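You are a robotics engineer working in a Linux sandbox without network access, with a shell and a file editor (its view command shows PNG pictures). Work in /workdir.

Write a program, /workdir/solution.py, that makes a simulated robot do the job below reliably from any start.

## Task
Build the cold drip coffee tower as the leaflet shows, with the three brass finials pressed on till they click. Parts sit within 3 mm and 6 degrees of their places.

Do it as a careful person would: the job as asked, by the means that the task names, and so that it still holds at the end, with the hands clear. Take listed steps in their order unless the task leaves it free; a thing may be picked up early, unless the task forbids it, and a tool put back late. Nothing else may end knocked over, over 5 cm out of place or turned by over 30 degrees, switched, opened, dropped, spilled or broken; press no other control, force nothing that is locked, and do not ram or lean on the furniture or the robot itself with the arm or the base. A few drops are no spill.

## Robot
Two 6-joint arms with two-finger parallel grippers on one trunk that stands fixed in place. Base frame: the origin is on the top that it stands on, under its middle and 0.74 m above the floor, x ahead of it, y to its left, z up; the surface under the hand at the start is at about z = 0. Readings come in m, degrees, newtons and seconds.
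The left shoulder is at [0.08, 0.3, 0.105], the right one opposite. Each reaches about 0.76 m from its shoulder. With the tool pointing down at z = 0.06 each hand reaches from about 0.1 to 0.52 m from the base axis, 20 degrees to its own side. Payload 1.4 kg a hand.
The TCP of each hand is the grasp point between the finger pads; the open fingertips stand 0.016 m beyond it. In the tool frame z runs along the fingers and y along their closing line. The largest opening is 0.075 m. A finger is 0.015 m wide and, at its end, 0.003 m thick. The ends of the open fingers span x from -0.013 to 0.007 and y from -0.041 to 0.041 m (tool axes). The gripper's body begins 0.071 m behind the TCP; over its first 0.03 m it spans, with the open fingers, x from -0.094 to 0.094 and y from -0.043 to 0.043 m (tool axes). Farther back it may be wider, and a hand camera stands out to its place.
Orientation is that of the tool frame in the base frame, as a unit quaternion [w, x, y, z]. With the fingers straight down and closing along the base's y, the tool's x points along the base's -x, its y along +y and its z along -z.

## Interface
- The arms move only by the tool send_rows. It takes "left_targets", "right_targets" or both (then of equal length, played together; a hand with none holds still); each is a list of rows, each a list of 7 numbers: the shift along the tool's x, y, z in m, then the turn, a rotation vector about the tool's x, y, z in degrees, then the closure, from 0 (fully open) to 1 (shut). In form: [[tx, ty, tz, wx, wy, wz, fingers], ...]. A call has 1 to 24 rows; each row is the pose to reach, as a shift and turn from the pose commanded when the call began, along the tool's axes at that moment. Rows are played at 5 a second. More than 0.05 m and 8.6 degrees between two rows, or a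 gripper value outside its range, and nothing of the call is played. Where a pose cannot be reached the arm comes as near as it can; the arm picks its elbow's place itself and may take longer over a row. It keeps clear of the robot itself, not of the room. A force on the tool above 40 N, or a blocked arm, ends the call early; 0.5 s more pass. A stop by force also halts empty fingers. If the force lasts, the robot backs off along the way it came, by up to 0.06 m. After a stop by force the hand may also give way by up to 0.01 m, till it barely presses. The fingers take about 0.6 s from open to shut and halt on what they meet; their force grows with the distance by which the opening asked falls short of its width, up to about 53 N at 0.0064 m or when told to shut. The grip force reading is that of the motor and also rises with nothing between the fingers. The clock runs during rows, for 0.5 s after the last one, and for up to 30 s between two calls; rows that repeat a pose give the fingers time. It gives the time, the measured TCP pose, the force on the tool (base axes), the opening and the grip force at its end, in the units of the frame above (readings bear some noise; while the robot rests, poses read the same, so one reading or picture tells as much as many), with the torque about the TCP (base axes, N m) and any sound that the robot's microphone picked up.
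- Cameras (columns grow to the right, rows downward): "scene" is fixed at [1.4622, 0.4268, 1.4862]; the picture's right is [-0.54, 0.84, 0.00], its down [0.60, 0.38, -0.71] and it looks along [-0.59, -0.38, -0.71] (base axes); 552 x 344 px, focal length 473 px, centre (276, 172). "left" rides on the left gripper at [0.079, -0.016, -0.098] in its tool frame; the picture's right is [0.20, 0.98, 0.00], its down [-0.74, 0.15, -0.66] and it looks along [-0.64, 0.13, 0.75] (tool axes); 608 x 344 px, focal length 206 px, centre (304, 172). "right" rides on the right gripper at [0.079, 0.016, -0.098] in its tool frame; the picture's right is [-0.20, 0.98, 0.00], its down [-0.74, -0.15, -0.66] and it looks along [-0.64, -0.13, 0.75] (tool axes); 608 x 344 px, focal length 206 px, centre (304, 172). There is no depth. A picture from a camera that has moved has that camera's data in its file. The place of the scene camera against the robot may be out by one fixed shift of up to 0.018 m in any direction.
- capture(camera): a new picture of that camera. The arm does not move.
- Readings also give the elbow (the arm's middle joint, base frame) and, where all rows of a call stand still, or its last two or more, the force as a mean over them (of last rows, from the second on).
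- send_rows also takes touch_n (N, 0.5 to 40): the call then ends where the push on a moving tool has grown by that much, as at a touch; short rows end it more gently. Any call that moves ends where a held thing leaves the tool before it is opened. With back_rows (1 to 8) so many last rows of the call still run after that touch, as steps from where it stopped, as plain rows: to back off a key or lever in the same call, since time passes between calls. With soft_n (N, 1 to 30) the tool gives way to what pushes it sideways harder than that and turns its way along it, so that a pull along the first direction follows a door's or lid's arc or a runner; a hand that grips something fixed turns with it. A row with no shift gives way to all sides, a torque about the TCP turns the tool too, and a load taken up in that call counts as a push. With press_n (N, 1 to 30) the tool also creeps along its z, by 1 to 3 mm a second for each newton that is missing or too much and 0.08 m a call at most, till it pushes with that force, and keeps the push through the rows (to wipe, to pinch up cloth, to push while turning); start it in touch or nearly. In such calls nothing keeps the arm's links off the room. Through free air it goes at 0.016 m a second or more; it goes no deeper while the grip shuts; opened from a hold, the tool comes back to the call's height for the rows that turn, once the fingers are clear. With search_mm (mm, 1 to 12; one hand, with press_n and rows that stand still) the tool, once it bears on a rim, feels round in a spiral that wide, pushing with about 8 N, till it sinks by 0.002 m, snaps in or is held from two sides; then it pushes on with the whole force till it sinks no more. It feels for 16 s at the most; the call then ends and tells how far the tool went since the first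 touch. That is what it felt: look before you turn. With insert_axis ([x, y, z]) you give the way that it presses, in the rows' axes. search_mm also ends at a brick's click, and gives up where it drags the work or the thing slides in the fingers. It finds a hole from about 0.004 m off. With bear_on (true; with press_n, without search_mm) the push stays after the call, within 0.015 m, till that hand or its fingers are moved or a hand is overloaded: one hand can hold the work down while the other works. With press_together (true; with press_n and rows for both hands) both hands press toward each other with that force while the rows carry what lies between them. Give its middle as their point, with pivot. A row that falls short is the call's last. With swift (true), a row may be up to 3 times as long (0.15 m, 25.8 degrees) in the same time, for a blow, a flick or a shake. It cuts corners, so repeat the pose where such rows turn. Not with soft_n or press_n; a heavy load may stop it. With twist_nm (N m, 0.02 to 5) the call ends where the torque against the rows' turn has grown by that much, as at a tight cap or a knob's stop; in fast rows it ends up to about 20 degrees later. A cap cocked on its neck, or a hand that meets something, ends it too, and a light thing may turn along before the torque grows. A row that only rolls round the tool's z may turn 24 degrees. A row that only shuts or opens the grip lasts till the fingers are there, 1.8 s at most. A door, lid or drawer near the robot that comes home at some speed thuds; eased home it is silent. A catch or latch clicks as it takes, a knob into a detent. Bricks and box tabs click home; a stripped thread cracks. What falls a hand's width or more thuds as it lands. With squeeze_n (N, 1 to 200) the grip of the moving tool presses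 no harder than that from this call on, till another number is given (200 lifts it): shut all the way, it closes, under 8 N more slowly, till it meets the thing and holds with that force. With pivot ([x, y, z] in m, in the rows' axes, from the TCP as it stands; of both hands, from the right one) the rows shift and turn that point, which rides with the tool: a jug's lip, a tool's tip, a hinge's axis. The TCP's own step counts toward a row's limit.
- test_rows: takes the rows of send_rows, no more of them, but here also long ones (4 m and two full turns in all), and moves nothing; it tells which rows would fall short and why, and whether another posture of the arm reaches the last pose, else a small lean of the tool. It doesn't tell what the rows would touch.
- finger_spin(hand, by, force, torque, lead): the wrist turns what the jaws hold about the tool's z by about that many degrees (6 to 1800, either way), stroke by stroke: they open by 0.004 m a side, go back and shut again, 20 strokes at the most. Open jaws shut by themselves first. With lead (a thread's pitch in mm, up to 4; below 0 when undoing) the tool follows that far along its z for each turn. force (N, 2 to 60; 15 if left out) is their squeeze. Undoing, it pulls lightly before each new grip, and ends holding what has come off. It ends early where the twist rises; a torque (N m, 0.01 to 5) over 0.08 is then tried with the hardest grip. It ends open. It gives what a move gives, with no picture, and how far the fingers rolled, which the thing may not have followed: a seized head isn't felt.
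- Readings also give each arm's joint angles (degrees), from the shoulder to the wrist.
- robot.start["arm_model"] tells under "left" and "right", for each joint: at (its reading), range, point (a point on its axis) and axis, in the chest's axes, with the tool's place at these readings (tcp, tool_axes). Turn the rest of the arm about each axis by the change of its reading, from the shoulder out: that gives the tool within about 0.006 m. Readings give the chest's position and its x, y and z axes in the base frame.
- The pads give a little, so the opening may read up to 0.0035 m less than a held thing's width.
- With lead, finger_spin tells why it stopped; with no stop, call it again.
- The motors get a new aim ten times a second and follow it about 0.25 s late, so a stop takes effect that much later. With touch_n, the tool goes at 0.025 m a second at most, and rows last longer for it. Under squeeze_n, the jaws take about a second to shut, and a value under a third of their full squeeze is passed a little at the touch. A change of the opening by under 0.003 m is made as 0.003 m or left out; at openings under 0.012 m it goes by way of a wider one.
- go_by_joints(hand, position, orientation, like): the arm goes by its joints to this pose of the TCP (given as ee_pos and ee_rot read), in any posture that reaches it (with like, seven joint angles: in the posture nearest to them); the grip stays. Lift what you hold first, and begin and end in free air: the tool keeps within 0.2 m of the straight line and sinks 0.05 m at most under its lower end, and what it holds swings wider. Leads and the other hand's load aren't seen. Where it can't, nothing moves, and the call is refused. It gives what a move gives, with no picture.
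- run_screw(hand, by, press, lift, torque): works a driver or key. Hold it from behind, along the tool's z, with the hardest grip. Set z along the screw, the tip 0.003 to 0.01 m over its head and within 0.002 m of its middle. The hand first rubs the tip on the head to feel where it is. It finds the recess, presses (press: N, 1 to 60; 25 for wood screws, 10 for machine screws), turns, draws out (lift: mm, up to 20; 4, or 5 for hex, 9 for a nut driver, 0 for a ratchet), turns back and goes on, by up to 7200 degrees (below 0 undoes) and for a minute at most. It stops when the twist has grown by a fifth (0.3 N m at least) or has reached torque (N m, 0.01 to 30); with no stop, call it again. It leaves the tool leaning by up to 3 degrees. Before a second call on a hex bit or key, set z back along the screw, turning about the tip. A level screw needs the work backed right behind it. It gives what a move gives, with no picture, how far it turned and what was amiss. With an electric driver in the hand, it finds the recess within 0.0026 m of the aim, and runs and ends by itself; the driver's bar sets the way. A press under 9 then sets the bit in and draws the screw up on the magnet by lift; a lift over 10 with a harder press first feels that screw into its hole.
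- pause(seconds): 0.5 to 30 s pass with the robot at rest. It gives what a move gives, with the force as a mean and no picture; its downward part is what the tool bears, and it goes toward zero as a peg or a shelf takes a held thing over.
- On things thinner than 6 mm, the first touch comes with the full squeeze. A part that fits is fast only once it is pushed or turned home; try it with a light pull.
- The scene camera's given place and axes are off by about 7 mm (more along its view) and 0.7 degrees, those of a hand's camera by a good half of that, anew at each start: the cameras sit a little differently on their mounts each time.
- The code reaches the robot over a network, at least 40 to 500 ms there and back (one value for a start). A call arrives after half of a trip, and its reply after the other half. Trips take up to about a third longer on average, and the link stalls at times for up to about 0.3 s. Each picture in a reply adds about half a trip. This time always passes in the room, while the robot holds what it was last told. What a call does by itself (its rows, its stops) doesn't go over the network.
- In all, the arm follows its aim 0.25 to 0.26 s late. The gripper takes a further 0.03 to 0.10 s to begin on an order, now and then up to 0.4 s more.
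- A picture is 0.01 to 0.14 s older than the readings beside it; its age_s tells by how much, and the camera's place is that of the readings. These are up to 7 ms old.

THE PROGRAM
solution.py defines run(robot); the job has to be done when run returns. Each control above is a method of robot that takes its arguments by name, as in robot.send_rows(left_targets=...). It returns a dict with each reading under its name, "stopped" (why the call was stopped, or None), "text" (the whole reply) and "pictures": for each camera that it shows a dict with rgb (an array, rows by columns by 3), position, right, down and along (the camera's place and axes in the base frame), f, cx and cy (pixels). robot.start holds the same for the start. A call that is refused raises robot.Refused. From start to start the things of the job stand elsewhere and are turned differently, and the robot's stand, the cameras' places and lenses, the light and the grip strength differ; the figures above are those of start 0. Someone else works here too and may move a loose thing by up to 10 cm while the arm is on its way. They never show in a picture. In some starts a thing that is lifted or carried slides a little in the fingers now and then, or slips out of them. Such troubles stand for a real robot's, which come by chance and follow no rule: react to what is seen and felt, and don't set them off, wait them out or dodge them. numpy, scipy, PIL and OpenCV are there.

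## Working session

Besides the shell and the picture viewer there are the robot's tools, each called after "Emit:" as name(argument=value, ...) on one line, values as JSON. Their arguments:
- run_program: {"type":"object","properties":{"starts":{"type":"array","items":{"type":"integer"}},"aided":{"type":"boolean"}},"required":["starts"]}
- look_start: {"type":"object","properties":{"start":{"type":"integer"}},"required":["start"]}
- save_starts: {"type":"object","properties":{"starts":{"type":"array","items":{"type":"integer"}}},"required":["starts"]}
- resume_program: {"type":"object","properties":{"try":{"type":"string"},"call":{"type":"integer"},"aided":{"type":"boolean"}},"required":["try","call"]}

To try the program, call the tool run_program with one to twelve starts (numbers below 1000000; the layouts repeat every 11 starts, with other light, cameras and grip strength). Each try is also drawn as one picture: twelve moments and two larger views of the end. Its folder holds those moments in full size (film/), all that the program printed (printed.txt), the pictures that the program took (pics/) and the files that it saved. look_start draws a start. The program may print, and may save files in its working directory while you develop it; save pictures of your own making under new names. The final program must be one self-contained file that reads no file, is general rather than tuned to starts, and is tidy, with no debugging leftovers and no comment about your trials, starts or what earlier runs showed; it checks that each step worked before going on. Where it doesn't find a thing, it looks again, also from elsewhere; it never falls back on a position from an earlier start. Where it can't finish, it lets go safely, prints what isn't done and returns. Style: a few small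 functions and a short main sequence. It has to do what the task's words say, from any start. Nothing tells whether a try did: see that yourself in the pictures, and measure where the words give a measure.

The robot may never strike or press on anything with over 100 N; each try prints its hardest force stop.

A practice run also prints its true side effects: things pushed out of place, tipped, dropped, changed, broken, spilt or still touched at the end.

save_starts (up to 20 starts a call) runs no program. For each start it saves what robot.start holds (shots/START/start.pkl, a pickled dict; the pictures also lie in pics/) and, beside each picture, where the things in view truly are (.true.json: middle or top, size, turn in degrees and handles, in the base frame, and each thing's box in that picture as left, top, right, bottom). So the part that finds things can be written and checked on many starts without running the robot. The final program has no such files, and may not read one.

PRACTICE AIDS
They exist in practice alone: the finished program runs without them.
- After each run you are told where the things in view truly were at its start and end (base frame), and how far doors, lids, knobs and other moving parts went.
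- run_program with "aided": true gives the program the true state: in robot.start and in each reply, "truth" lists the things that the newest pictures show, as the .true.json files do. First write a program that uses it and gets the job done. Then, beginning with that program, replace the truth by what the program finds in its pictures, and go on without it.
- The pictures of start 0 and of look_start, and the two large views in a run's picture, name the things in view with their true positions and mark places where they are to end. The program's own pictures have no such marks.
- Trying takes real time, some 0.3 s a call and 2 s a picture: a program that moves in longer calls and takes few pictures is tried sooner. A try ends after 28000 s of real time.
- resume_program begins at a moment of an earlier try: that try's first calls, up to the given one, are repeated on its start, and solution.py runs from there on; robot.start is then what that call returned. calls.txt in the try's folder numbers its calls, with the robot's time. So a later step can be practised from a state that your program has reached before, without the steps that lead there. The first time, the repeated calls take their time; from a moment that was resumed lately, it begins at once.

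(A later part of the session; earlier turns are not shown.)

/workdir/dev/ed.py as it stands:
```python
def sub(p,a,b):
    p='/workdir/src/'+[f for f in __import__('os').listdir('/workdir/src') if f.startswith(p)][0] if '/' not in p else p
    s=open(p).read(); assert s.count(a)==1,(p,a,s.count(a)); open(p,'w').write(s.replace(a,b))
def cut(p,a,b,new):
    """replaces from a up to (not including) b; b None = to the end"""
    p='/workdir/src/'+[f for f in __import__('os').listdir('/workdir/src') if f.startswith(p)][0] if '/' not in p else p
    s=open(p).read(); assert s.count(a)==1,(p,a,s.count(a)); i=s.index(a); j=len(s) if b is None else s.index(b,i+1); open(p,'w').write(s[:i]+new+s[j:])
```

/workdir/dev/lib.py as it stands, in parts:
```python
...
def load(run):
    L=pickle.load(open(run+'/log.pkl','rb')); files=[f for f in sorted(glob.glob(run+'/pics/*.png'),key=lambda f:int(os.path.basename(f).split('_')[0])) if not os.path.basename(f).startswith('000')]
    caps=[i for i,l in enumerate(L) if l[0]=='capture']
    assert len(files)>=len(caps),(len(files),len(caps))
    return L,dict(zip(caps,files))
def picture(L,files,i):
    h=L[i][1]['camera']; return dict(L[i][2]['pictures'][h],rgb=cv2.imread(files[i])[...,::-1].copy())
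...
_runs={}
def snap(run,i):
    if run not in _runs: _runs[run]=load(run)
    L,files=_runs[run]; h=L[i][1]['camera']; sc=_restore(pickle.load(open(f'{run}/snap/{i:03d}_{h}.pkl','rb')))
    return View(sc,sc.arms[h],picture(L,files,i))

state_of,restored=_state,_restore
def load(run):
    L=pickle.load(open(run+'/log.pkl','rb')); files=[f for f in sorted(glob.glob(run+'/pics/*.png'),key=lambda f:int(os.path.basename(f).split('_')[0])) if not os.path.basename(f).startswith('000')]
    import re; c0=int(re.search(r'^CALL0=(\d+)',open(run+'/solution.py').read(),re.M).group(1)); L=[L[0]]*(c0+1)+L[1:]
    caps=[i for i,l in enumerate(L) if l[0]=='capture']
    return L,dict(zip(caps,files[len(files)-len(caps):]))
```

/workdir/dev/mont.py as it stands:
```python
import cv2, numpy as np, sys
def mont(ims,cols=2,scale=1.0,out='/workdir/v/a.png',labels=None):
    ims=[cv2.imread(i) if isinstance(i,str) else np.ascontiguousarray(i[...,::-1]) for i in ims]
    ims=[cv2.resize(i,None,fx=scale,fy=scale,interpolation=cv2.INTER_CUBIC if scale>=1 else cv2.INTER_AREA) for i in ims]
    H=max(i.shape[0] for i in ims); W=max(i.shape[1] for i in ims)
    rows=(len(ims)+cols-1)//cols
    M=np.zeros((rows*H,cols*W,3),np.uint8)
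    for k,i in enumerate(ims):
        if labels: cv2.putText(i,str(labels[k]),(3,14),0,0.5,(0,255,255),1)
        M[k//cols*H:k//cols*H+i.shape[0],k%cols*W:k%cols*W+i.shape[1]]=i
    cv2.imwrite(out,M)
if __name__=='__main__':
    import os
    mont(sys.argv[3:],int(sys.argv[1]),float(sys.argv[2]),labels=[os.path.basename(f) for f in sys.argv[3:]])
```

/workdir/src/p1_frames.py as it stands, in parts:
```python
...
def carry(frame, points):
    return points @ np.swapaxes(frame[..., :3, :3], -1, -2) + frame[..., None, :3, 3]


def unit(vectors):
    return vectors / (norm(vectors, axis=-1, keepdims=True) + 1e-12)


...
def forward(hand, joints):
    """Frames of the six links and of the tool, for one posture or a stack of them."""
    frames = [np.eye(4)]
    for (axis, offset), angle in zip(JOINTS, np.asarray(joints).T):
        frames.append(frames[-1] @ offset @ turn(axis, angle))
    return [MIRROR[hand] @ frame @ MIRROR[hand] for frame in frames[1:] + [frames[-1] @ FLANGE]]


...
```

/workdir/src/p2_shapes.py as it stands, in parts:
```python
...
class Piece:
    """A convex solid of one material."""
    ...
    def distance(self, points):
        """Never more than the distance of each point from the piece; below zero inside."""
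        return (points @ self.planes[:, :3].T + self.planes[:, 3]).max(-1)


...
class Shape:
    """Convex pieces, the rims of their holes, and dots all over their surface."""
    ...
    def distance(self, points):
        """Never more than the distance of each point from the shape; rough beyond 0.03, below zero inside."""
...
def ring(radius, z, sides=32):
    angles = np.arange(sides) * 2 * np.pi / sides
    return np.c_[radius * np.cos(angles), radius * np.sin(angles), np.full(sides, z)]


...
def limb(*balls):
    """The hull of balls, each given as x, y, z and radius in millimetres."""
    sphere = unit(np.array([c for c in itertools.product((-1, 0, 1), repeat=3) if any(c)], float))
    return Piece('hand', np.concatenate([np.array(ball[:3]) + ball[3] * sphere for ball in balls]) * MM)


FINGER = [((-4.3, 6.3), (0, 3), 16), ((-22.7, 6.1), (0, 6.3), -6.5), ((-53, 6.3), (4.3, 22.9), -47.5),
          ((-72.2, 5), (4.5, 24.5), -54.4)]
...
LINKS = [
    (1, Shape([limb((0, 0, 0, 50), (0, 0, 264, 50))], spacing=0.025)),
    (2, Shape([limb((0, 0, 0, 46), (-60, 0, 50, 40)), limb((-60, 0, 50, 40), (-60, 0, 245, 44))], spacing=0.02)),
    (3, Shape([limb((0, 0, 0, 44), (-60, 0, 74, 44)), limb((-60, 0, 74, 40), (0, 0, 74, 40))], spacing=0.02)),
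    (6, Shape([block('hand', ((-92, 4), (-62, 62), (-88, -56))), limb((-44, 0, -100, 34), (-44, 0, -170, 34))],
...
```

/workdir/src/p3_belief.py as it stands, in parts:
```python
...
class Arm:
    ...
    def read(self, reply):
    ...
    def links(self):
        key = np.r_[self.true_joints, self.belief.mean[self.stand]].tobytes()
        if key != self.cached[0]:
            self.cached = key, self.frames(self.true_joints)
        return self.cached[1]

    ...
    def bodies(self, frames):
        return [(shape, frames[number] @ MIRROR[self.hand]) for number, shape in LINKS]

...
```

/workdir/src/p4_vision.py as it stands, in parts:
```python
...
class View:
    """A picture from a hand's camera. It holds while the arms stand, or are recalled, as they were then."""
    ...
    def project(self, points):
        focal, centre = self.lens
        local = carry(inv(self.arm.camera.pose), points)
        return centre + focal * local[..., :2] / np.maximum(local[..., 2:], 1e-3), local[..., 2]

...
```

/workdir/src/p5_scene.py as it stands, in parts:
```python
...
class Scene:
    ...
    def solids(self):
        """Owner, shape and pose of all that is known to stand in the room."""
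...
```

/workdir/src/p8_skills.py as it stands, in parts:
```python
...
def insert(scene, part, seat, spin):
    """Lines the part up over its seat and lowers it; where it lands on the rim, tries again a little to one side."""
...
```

View /workdir/v/a.png

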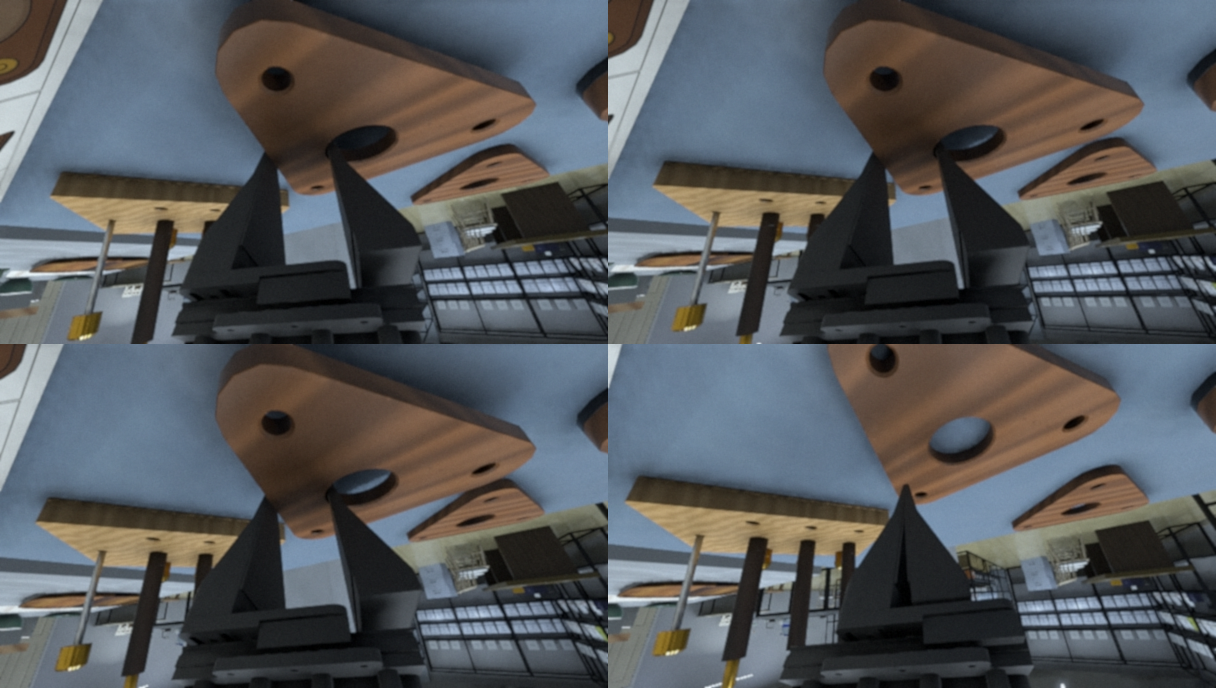

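```bash
cd /workdir; export OMP_NUM_THREADS=1 OPENBLAS_NUM_THREADS=1; cat > /tmp/d.py <<'EOF'
exec(open('/workdir/dev/lib.py').read())
run='runs/022_start23'; L,files=load(run)
sc=restored(pickle.load(open(glob.glob(run+'/snap/step17_*')[0],'rb'))); arm=sc.arms['right']
print(arm.joints)
for i in range(662,665):
    r=L[i][2]
    for a in sc.arms.values(): a.read(r)
    print(i,list(L[i][1]),len(list(L[i][1].values())[0]),arm.joints,r['right_ee_pos'],r['right_ft_force'],sc.arms['left'].joints)
for n,(shape,pose) in enumerate(arm.bodies(arm.links)):
    d=[(round(s.distance(carry(inv(p)@pose,shape.dots)).min(),3),getattr(o,'built',None) or getattr(o,'kind',None) or str(o)[:12]) for o,s,p in sc.solids() if o is not arm and o is not arm.fingers]
    print(n,sorted(d)[:3])
im=cv2.imread(files[max(files)])[...,::-1].copy(); v=View(sc,sc.mast,picture(L,files,max(files)))
im=cv2.resize(im,None,fx=2.5,fy=2.5,interpolation=cv2.INTER_CUBIC)
for shape,pose in arm.bodies(arm.links):
    for pc in shape.pieces:
        h=cv2.convexHull((v.project(carry(pose,pc.corners))[0]*2.5).astype(np.int32)); cv2.polylines(im,[h],True,(0,255,0),1)
mont([im],1,1)
EOF
python3 /tmp/d.py; grep -v "^  \|^<run\|Traceback\|find" runs/022_start30/say.txt | sed -n '/STEP spreader/,$p' | cut -c1-150 | head -22
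```

```text
[ 33.1 -46.9  91.5  68.1  82.6   1.7]
662 ['left_targets'] 24 [ 30.7 -47.2  91.7  67.9  80.1   1.2] [0.1813, -0.1937, 0.3701] [0.2, -0.9, -0.6] [ 29.6 -24.3  64.8  76.3  90.4   1.3]
663 ['right_targets'] 2 [ 32.6 -47.   91.6  68.3  82.1   1.9] [0.1809, -0.194, 0.3685] [-0.3, -0.3, -1.8] [ 29.7 -24.3  64.8  76.3  90.5   1.3]
664 ['right_targets'] 19 [ 62.7  26.   61.4  66.1 121.6  61.5] [0.3207, 0.0878, 0.1927] [1.3, 2.7, 2.2] [ 29.7 -24.2  64.8  76.3  90.5   1.4]
0 [(np.float64(0.01), 'upper shelf'), (np.float64(0.017), 'finial 3'), (np.float64(0.021), 'dark post 3')]
1 [(np.float64(0.027), 'upper shelf'), (np.float64(0.032), 'finial 3'), (np.float64(0.037), 'dark post 3')]
2 [(np.float64(0.053), 'fingers'), (np.float64(0.117), '<__main__.Ar'), (np.float64(0.151), '<__main__.Ar')]
3 [(np.float64(0.095), 'fingers'), (np.float64(0.14), 'globe'), (np.float64(0.145), '<__main__.Ar')]
4 [(np.float64(0.136), 'None'), (np.float64(0.145), '<__main__.Ar'), (np.float64(0.151), 'fingers')]
[343 558s 430r] STEP spreader
[344 564s 432r] choose spreader [45.      0.8792  1.1892] [ 0.1085 -0.0832  0.    ]
[348 574s 436r] pick 0.98 [ -0.4   0.1  30.4  10.4  -2.9 -10.8]
[350 576s 437r] pick 0.92 [ 0.   0.9 12.1  8.6  0.1  1.8]
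[352 579s 438r] closed 0.0562 [-0.6  0.   0.4 -1.2  0.8  0.2]
[354 581s 439r] lifted 0.0562 [0.9] [  0.5  -0.3  -0.1 -10.7  -9.9   3.5]
[360 597s 451r] hover [0.71 0.85 0.8  0.55] [-0.9  1.3 18.6] 0.6 sd [0.4 0.2 0.2] lag [-0.   0.2 -0.4  0.1  0.3  0.5]
[364 600s 454r] near [0.72 0.92 0.77 0.52] [-0.1  0.7  9.4] 0.3 sd [0.3 0.2 0.2] lag [ 0.5  0.3 -0.2 -0.4  0.9  0.3]
[367 603s 457r] down [0.66 0.86 0.52 0.52] [1.7 2.2 4. ] 2.5 sd [0.4 0.2 0.2] lag [0.4 0.3 0.4 0.3 0.6 0.3]
[377 620s 470r] near [0.78 0.51 0.71 0.35] [-0.2  0.1  9. ] 0.1 sd [0.4 0.2 0.2] lag [ 0.2  0.1 -0.6  0.2  0.1  0.2]
[380 623s 474r] down [0.78 0.94 0.67 0.32] [0.4 1.7 5.3] 0.9 sd [0.6 0.2 0.2] lag [0.2 0.2 0.4 0.4 0.3 0.4]
[386 628s 480r] near [0.72 0.86 0.67 0.35] [ 0.9 -0.4 10.4] 0.1 sd [0.5 0.2 0.2] lag [-0.2  0.1 -0.6  0.1 -0.1  0. ]
[389 632s 484r] down [0.69 0.92 0.61 0.4 ] [2.4 2.6 3.6] 0.9 sd [0.6 0.2 0.4] lag [0.2 0.2 0.3 0.7 0.5 0.4]
[395 637s 489r] near [0.65 0.9  0.68 0.15] [ 1.   1.1 11.2] 0.4 sd [0.5 0.2 0.2] lag [ 0.7  0.  -0.3  0.   0.7  0.5]
[398 640s 493r] down [0.71 0.91 0.48 0.26] [0.7 3.6 5.5] 1.8 sd [0.6 0.2 0.2] lag [0.8 0.6 0.2 0.9 0.9 0.5]
[405 647s 499r] near [0.68 0.89 0.63 0.35] [-2.4  1.4 10.3] 0.5 sd [0.5 0.2 0.2] lag [ 0.1  0.1 -0.4 -0.   0.  -0.1]
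[408 649s 502r] near [0.71 0.87 0.66 0.26] [-0.7  0.3  9.4] 0.3 sd [0.5 0.1 0.2] lag [ 0.1  0.2 -0.6  0.2  0.   0.2]
[411 652s 505r] down [0.65 0.89 0.52 0.3 ] [-0.7  3.6  5.6] 1.7 sd [0.6 0.2 0.2] lag [ 0.   0.3  0.4  0.4 -0.3  0.2]
[419 660s 512r] near [0.75 0.87 0.57 0.32] [-0.6  0.1  9.5] 0.2 sd [0.5 0.2 0.2] lag [ 0.4 -0.1 -0.4  0.1  0.5  0.2]
[423 663s 515r] near [0.71 0.87 0.64 0.32] [-1.4 -1.4  9.8] 0.1 sd [0.5 0.2 0.2] lag [ 0.2  0.5 -0.9  0.4  0.4  0.2]
[426 666s 519r] down [0.78 0.92 0.52 0.3 ] [-0.4  0.6  5.3] 1.0 sd [0.5 0.2 0.2] lag [0.4 0.2 0.5 0.2 0.4 0.2]
[432 672s 525r] near [0.67 0.89 0.69 0.32] [-0.2 -1.   9.2] 0.2 sd [0.5 0.2 0.2] lag [ 0.1  0.3 -0.8  0.4  0.2  0. ]
```

View /workdir/v/a.png

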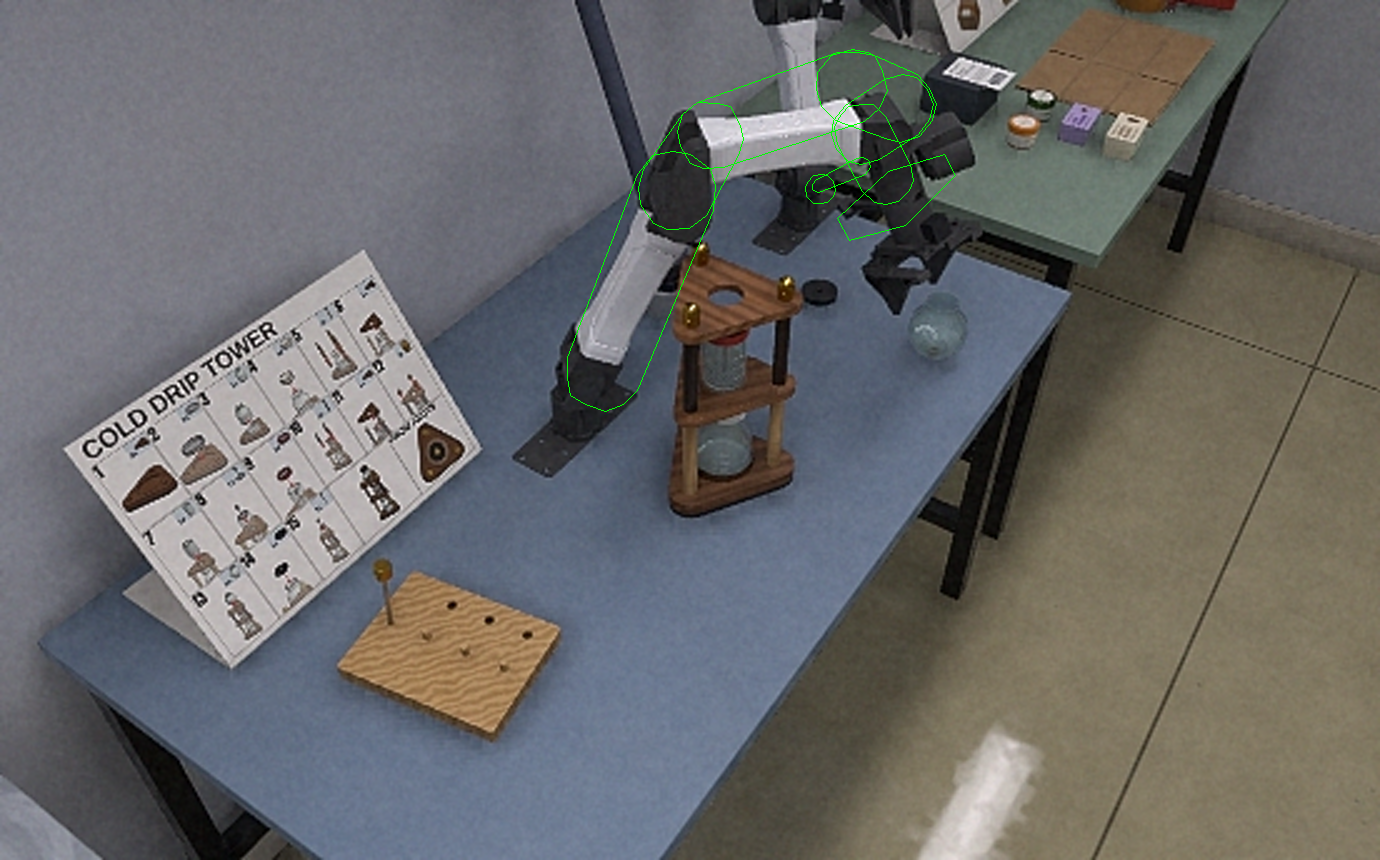

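```bash
cd /workdir; export OMP_NUM_THREADS=1 OPENBLAS_NUM_THREADS=1; cat > dev/lk.py <<'EOF'
exec(open('/workdir/dev/lib.py').read())
def draw(v,arm,S=3,r=95,at=None):
    im=cv2.resize((255*(v.picture['rgb']/255.)**0.6).astype(np.uint8),None,fx=S,fy=S,interpolation=cv2.INTER_CUBIC)
    for shape,pose in arm.bodies(arm.links):
        for pc in shape.pieces:
            uv,d=v.project(carry(pose,pc.corners))
            if d.min()>0.03: h=cv2.convexHull(((uv+0.5)*S).astype(np.int32)); cv2.polylines(im,[h],True,(0,255,0),1)
    m=v.project(arm.links[2][None,:3,3]*0.6+0.4*arm.links[4][None,:3,3])[0][0]; m=np.clip(m,[r,r],v.size-r)
    return im[int((m[1]-r)*S):int((m[1]+r)*S),int((m[0]-r)*S):int((m[0]+r)*S)]
if __name__=='__main__':
    ims=[]
    for run in sys.argv[1:]:
        run='runs/'+run; L,files=load(run); i=max(files)
        f=sorted(glob.glob(run+'/snap/[0-9]*'))[-1]; sc=restored(pickle.load(open(f,'rb')))
        print(sc.belief.mean[sc.mast.camera.slot],sc.belief.mean[sc.mast.lens]); sc.belief.mean[sc.mast.camera.slot]=0; sc.belief.mean[sc.mast.lens]=0
        print([L[k][2].get('right_ee_pos') for k in (i-1,i)])
        for k in (i-1,i):
            if 'right_ee_pos' in L[k][2]:
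                for a in sc.arms.values(): a.read(L[k][2])
        ims.append(draw(View(sc,sc.mast,picture(L,files,i)),sc.arms['right']))
    mont(ims,3,1)
EOF
python3 dev/lk.py 022_start23 022_start22 022_start25 022_start28 022_start29 022_start30
```

```text
[-0.008   0.0229  0.0024 -0.0169 -0.0022  0.0025] [ 0.      0.6853 -0.9805]
[[0.3207, 0.0878, 0.1927], None]
[ 0.0031  0.0105 -0.0053 -0.0119  0.0046  0.0024] [-0.0084  0.4194 -1.1397]
[[0.2667, -0.3735, 0.4293], None]
[ 0.007   0.0062 -0.0016 -0.0185  0.0078 -0.005 ] [-0.0131  0.4202 -0.7485]
[[0.2461, -0.3714, 0.4048], None]
[ 0.0028 -0.0152  0.0043  0.0143  0.0085 -0.0015] [ 0.0077 -0.2676 -0.2588]
[[0.2964, -0.4776, 0.1186], None]
[ 0.0056  0.0186  0.005  -0.0115  0.0136 -0.002 ] [-0.0084  0.5701 -0.2445]
[[0.2704, -0.4803, 0.0969], None]
[-0.0085  0.0261 -0.0027 -0.0204  0.0002  0.0125] [-0.01    1.3014 -1.5675]
[[0.308, -0.2663, 0.2699], None]
```

View /workdir/v/a.png

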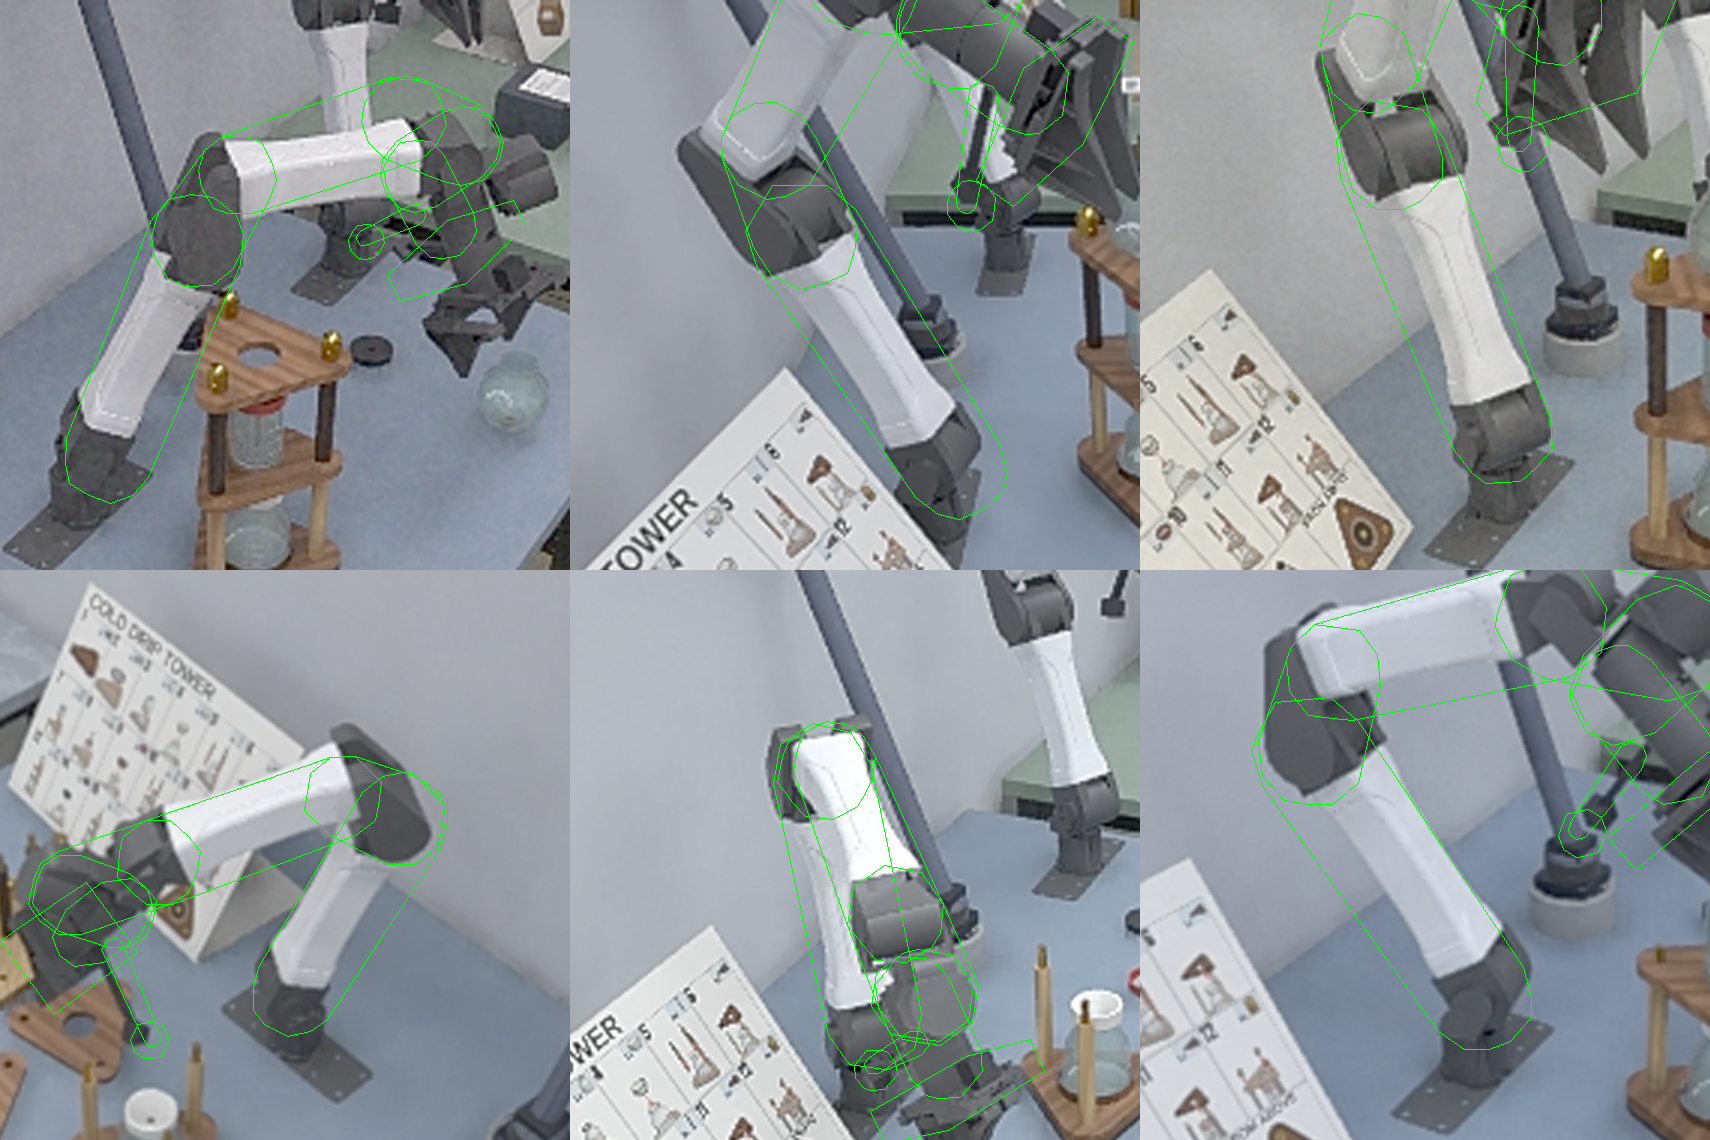

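```bash
cd /workdir; export OMP_NUM_THREADS=1 OPENBLAS_NUM_THREADS=1; cat > /tmp/e.py <<'EOF'
import sys; sys.path.insert(0,'/workdir/dev')
from ed import *
sub('p2',"""FINGER = [""","""def hinge(half_width, *discs):
    \"\"\"The hull of level cylinders, each given as x, z and radius in millimetres.\"\"\"
    return Piece('hand', np.concatenate([ring(radius, y, 12)[:, [0, 2, 1]] + [x, 0, z]
                                         for x, z, radius in discs for y in (-half_width, half_width)]) * MM)


FINGER = [""")
sub('p2',"""    (1, Shape([limb((0, 0, 0, 50), (0, 0, 264, 50))], spacing=0.025)),
    (2, Shape([limb((0, 0, 0, 46), (-60, 0, 50, 40)), limb((-60, 0, 50, 40), (-60, 0, 245, 44))], spacing=0.02)),
""","""    (1, Shape([hinge(46, (0, 0, 36), (0, 264, 36))], spacing=0.02)),
    (2, Shape([hinge(50, (0, 0, 38), (-72, 0, 22), (-60, 20, 30)), hinge(40, (-60, 20, 32), (-60, 245, 35))], spacing=0.015)),
""")
EOF
python3 /tmp/e.py; cat > dev/lk2.py <<'EOF'
exec(open('/workdir/dev/lib.py').read())
def draw(v,arm,S=3,r=85):
    im=cv2.resize((255*(v.picture['rgb']/255.)**0.55).astype(np.uint8),None,fx=S,fy=S,interpolation=cv2.INTER_CUBIC)
    for shape,pose in arm.bodies(arm.links):
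        for pc in shape.pieces:
            uv,d=v.project(carry(pose,pc.corners))
            if d.min()>0.03: h=cv2.convexHull(((uv+0.5)*S).astype(np.int32)); cv2.polylines(im,[h],True,(0,255,0),1)
    m=v.project(arm.links[K][None,:3,3])[0][0]; m=np.clip(m,[r,r],v.size-r)
    return im[int((m[1]-r)*S):int((m[1]+r)*S),int((m[0]-r)*S):int((m[0]+r)*S)]
K=int(sys.argv[1]); c=[]
for run in sys.argv[2:]:
    run='runs/'+run
    for f in sorted(glob.glob(run+'/snap/*left.pkl')):
        sc=restored(pickle.load(open(f,'rb'))); e=sc.arms['right'].links[K]; cam=sc.arms['left'].camera.pose
        l=(inv(cam)@e)[:3,3]
        if l[2]>0.1 and abs(l[0]/l[2])<1.1 and abs(l[1]/l[2])<0.55 and not (abs(l[0]/l[2])<0.5 and l[1]>0): c.append((run,int(os.path.basename(f)[:3]),unit((inv(e)@cam)[:3,3]),l[2]))
print(len(c)); ch=[min(c,key=lambda x:x[3])]
while len(ch)<6: ch.append(max(c,key=lambda x:min(norm(x[2]-y[2]) for y in ch)/x[3]))
ims=[]
for run,i,d,z in ch:
    print(run,i,d,z); v=snap(run,i); ims.append(draw(v,v.scene.arms['right']))
mont(ims,3,1)
EOF
python3 dev/lk2.py 2 022_start22 022_start25 022_start23
```

```text
12
runs/022_start25 70 [-0.1476  0.4785  0.8656] 0.39780191150229066
runs/022_start23 254 [0.5587 0.3407 0.7561] 0.40019433189783454
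runs/022_start23 250 [0.2926 0.3392 0.8941] 0.4160531385437839
runs/022_start25 579 [0.4373 0.273  0.8569] 0.4525552119503729
runs/022_start25 74 [-0.0532  0.475   0.8784] 0.4033871698179805
runs/022_start23 243 [0.4025 0.3363 0.8514] 0.41303208419176
```

View /workdir/v/a.png

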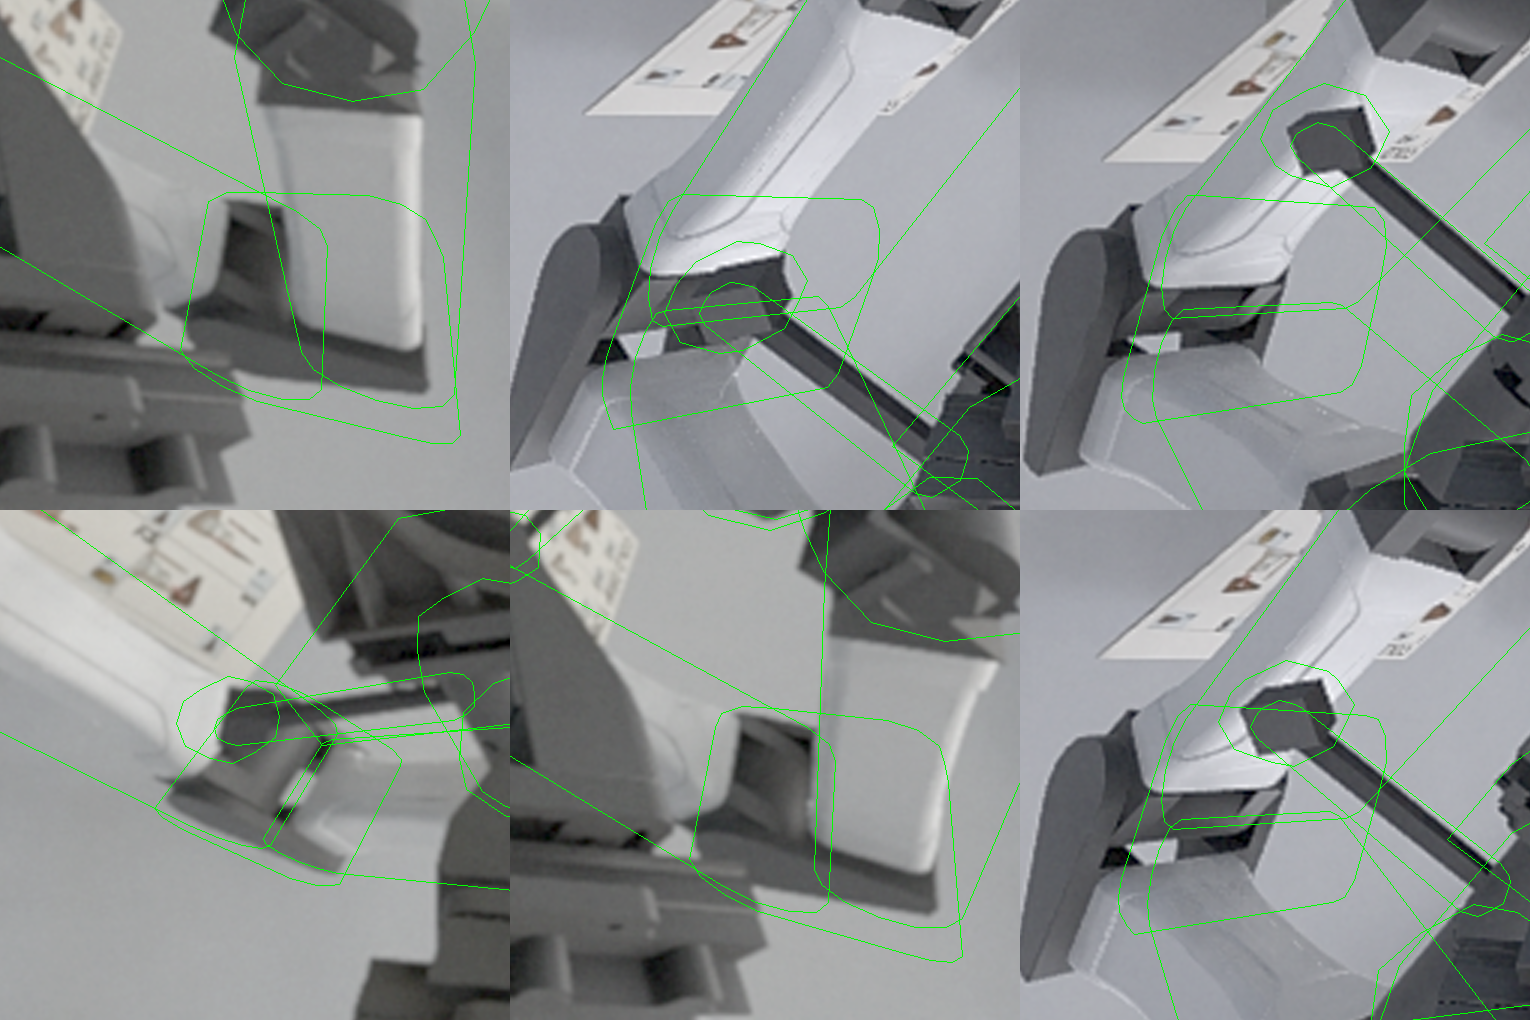

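```bash
cd /workdir; export OMP_NUM_THREADS=1 OPENBLAS_NUM_THREADS=1; cat > /tmp/d.py <<'EOF'
exec(open('/workdir/dev/lib.py').read())
for run,i in (('022_start23',254),('022_start23',243),('022_start25',579),('022_start25',70)):
    run='runs/'+run; v=snap(run,i); L,_=_runs[run]; k=i
    while 'right_elbow' not in L[k][2]: k-=1
    r=L[k][2]; a=v.scene.arms['right']
    print(r['right_joint angles'],r['right_elbow'],forward('right',a.joints)[2][:3,3],a.links[2][:3,3],a.true_joints-a.joints,v.belief.mean[a.stand])
    a=v.scene.arms['left']; print('     left',a.joints,a.true_joints-a.joints,v.belief.mean[a.stand],v.belief.mean[a.lens],v.belief.mean[a.camera.slot])
EOF
python3 /tmp/d.py
```

```text
[38.6, -32.9, 0.0, 106.0, 80.0, 105.5, 37.5] [-0.036, -0.3771, 0.327] [-0.0364 -0.377   0.3267] [-0.0066 -0.3907  0.3175] [-0.0103 -0.6074  0.8793  7.1221  0.2871  0.7285] [ 0.0255 -0.0062  0.0013  0.0191  0.014   0.    ]
     left [ 51.9   8.6  97.8  40.2  58.5 -25.3] [ 0.6683  0.3082  1.0758 -2.2627 -0.1407 -1.2802] [ 0.0012 -0.01   -0.0006  0.0063 -0.0061  0.    ] [-0.005   0.3122 -0.923 ] [-0.0013  0.0018 -0.0012 -0.0021 -0.0017 -0.0082]
[38.8, -38.4, 0.0, 120.6, 71.0, 105.0, 38.4] [-0.0519, -0.3901, 0.3118] [-0.0522 -0.3902  0.3119] [-0.0225 -0.4034  0.3022] [-0.1273 -0.6332  0.6029  7.3495  0.38    0.5605] [ 0.0255 -0.0061  0.0012  0.0192  0.0142  0.    ]
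     left [ 51.9   8.6  97.8  40.2  58.5 -25.3] [ 0.5864 -0.0408  1.5942 -2.2096 -0.1095 -0.9991] [ 0.0005 -0.0102  0.      0.0058 -0.0061  0.    ] [-0.0061  0.2987 -0.873 ] [-0.0013  0.0018 -0.0013 -0.002  -0.0022 -0.008 ]
[5.1, -31.6, 0.0, 85.6, 82.7, 98.6, 8.8] [-0.058, -0.3101, 0.3301] [-0.0579 -0.3105  0.3299] [-0.0618 -0.3213  0.3289] [ 0.6464 -0.0504  0.259  -2.9452  0.5852  3.5343] [-0.004  -0.0088  0.0028  0.002  -0.0044  0.    ]
     left [ 54.   30.2  32.5  30.3  45.  -75.5] [-0.4827  0.1335  0.7213  3.6926 -1.0884 -0.6318] [ 0.0196 -0.0046 -0.0045  0.0101  0.0007  0.    ] [ 0.003   0.4511 -0.6384] [-0.0044 -0.004   0.0035 -0.0016  0.0036  0.0023]
[17.5, -4.6, 0.0, 128.1, 48.4, 89.1, -5.4] [0.059, -0.2999, 0.3678] [ 0.0589 -0.3004  0.3681] [ 0.0581 -0.308   0.3678] [ 0.6285  0.0249 -0.9381 -2.3477  0.5034  2.9667] [-0.0068 -0.0089  0.0009 -0.0033  0.0131  0.    ]
     left [  56.2  -11.7  135.3   -9.4   70.1 -102.7] [-0.0158 -0.2435  1.4548  3.236  -0.0623 -0.6686] [ 0.0191 -0.0097 -0.002   0.0006  0.0006  0.    ] [-0.0047 -0.7435 -1.0088] [-0.0047 -0.0035  0.0034 -0.0094 -0.0005 -0.0016]
```

```bash
cd /workdir; export OMP_NUM_THREADS=1 OPENBLAS_NUM_THREADS=1; cat > /tmp/d.py <<'EOF'
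exec(open('/workdir/dev/lib.py').read())
ims=[]
for run,i in (('022_start23',254),('022_start23',74),('022_start25',579),('022_start25',70)):
    run='runs/'+run
    if not os.path.exists(f'{run}/snap/{i:03d}_left.pkl'): i=int(os.path.basename(sorted(glob.glob(run+'/snap/*left.pkl'))[4])[:3])
    v=snap(run,i); arm=v.scene.arms['right']; S=2
    im=cv2.resize((255*(v.picture['rgb']/255.)**0.55).astype(np.uint8),None,fx=S,fy=S,interpolation=cv2.INTER_CUBIC)
    for col,fr,base in (((0,255,0),arm.links,arm.base),((255,0,0),forward('right',arm.joints),np.eye(4))):
      for shape,pose in arm.bodies(fr)[:2]+[(STAND,base)]:
        for pc in shape.pieces[:1]:
            uv,d=v.project(carry(pose,pc.corners))
            if d.min()>0.03: h=cv2.convexHull(((uv+0.5)*S).astype(np.int32)); cv2.polylines(im,[h],True,col,1)
    m=v.project(arm.links[1][None,:3,3]*0.6+0.4*arm.links[2][None,:3,3])[0][0]; r=np.array([190,150]); m=np.clip(m,r,v.size-r)
    ims.append(im[int((m[1]-r[1])*S):int((m[1]+r[1])*S),int((m[0]-r[0])*S):int((m[0]+r[0])*S)])
mont(ims,2,1)
for run in sorted(glob.glob('runs/022*')+glob.glob('runs/021*')):
    fs=sorted(glob.glob(run+'/snap/[0-9]*.pkl')); 
    if len(fs)<60: continue
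    sc=restored(pickle.load(open(fs[-1],'rb'))); print(run[5:],*[(a.hand[0],(sc.belief.mean[a.stand][:5]*1000).round().tolist(),sc.belief.mean[a.errors][:6].round(1).tolist()) for a in sc.arms.values()])
EOF
python3 /tmp/d.py
```

```text
021_start11 ('r', [4.0, 4.0, -2.0, -0.0, 18.0], [-0.1, -0.4, -1.4, 1.6, 0.2, -0.1]) ('l', [-6.0, 3.0, -11.0, -0.0, -8.0], [0.4, -0.4, -2.2, -0.7, 1.2, 2.3])
021_start13 ('r', [-8.0, 2.0, 0.0, 4.0, -11.0], [0.1, 0.1, -1.1, -2.5, 0.2, -1.5]) ('l', [3.0, 1.0, 0.0, -5.0, -11.0], [-0.5, 0.8, -1.0, 0.7, -1.2, -0.2])
022_start22 ('r', [5.0, -8.0, -3.0, -1.0, 1.0], [-0.4, -0.3, 0.5, 1.4, -0.3, 0.1]) ('l', [-4.0, -10.0, -4.0, 6.0, -14.0], [0.1, 0.1, -0.9, -1.6, 0.6, 2.0])
022_start23 ('r', [26.0, -7.0, 2.0, 19.0, 10.0], [-0.1, -0.2, -1.4, 4.6, 0.5, 0.5]) ('l', [2.0, -8.0, -2.0, 3.0, -4.0], [0.7, -0.1, -1.8, -3.7, -0.2, -1.0])
022_start25 ('r', [-4.0, -9.0, 2.0, 2.0, -4.0], [0.4, 0.4, -1.2, -5.5, 0.4, 3.0]) ('l', [20.0, -4.0, -5.0, 14.0, -2.0], [-0.5, -0.1, -0.5, 0.5, -1.2, -0.6])
022_start27 ('r', [28.0, -4.0, -2.0, 4.0, -2.0], [0.3, 0.3, -1.1, 1.1, 0.5, 2.9]) ('l', [9.0, -8.0, -3.0, 1.0, 6.0], [0.1, -0.8, -1.5, -2.5, 1.0, 0.1])
022_start28 ('r', [-1.0, 0.0, -0.0, 1.0, 10.0], [-0.0, 0.1, -0.7, -0.4, -1.0, 3.1]) ('l', [-4.0, -1.0, -2.0, 0.0, -7.0], [-0.5, 0.1, 0.1, -1.9, 0.0, 0.0])
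022_start29 ('r', [-7.0, -9.0, -3.0, -7.0, -17.0], [-0.3, 0.5, -0.3, -1.4, 1.0, -0.3]) ('l', [4.0, -11.0, -2.0, -3.0, -6.0], [0.4, 0.1, -1.0, 0.6, 0.0, -2.4])
022_start30 ('r', [9.0, -10.0, -0.0, -4.0, 1.0], [-0.7, 0.4, -0.9, -1.1, -0.8, 0.5]) ('l', [8.0, -10.0, -2.0, 4.0, -6.0], [0.3, -0.1, -1.5, -2.1, 0.9, 0.6])
```

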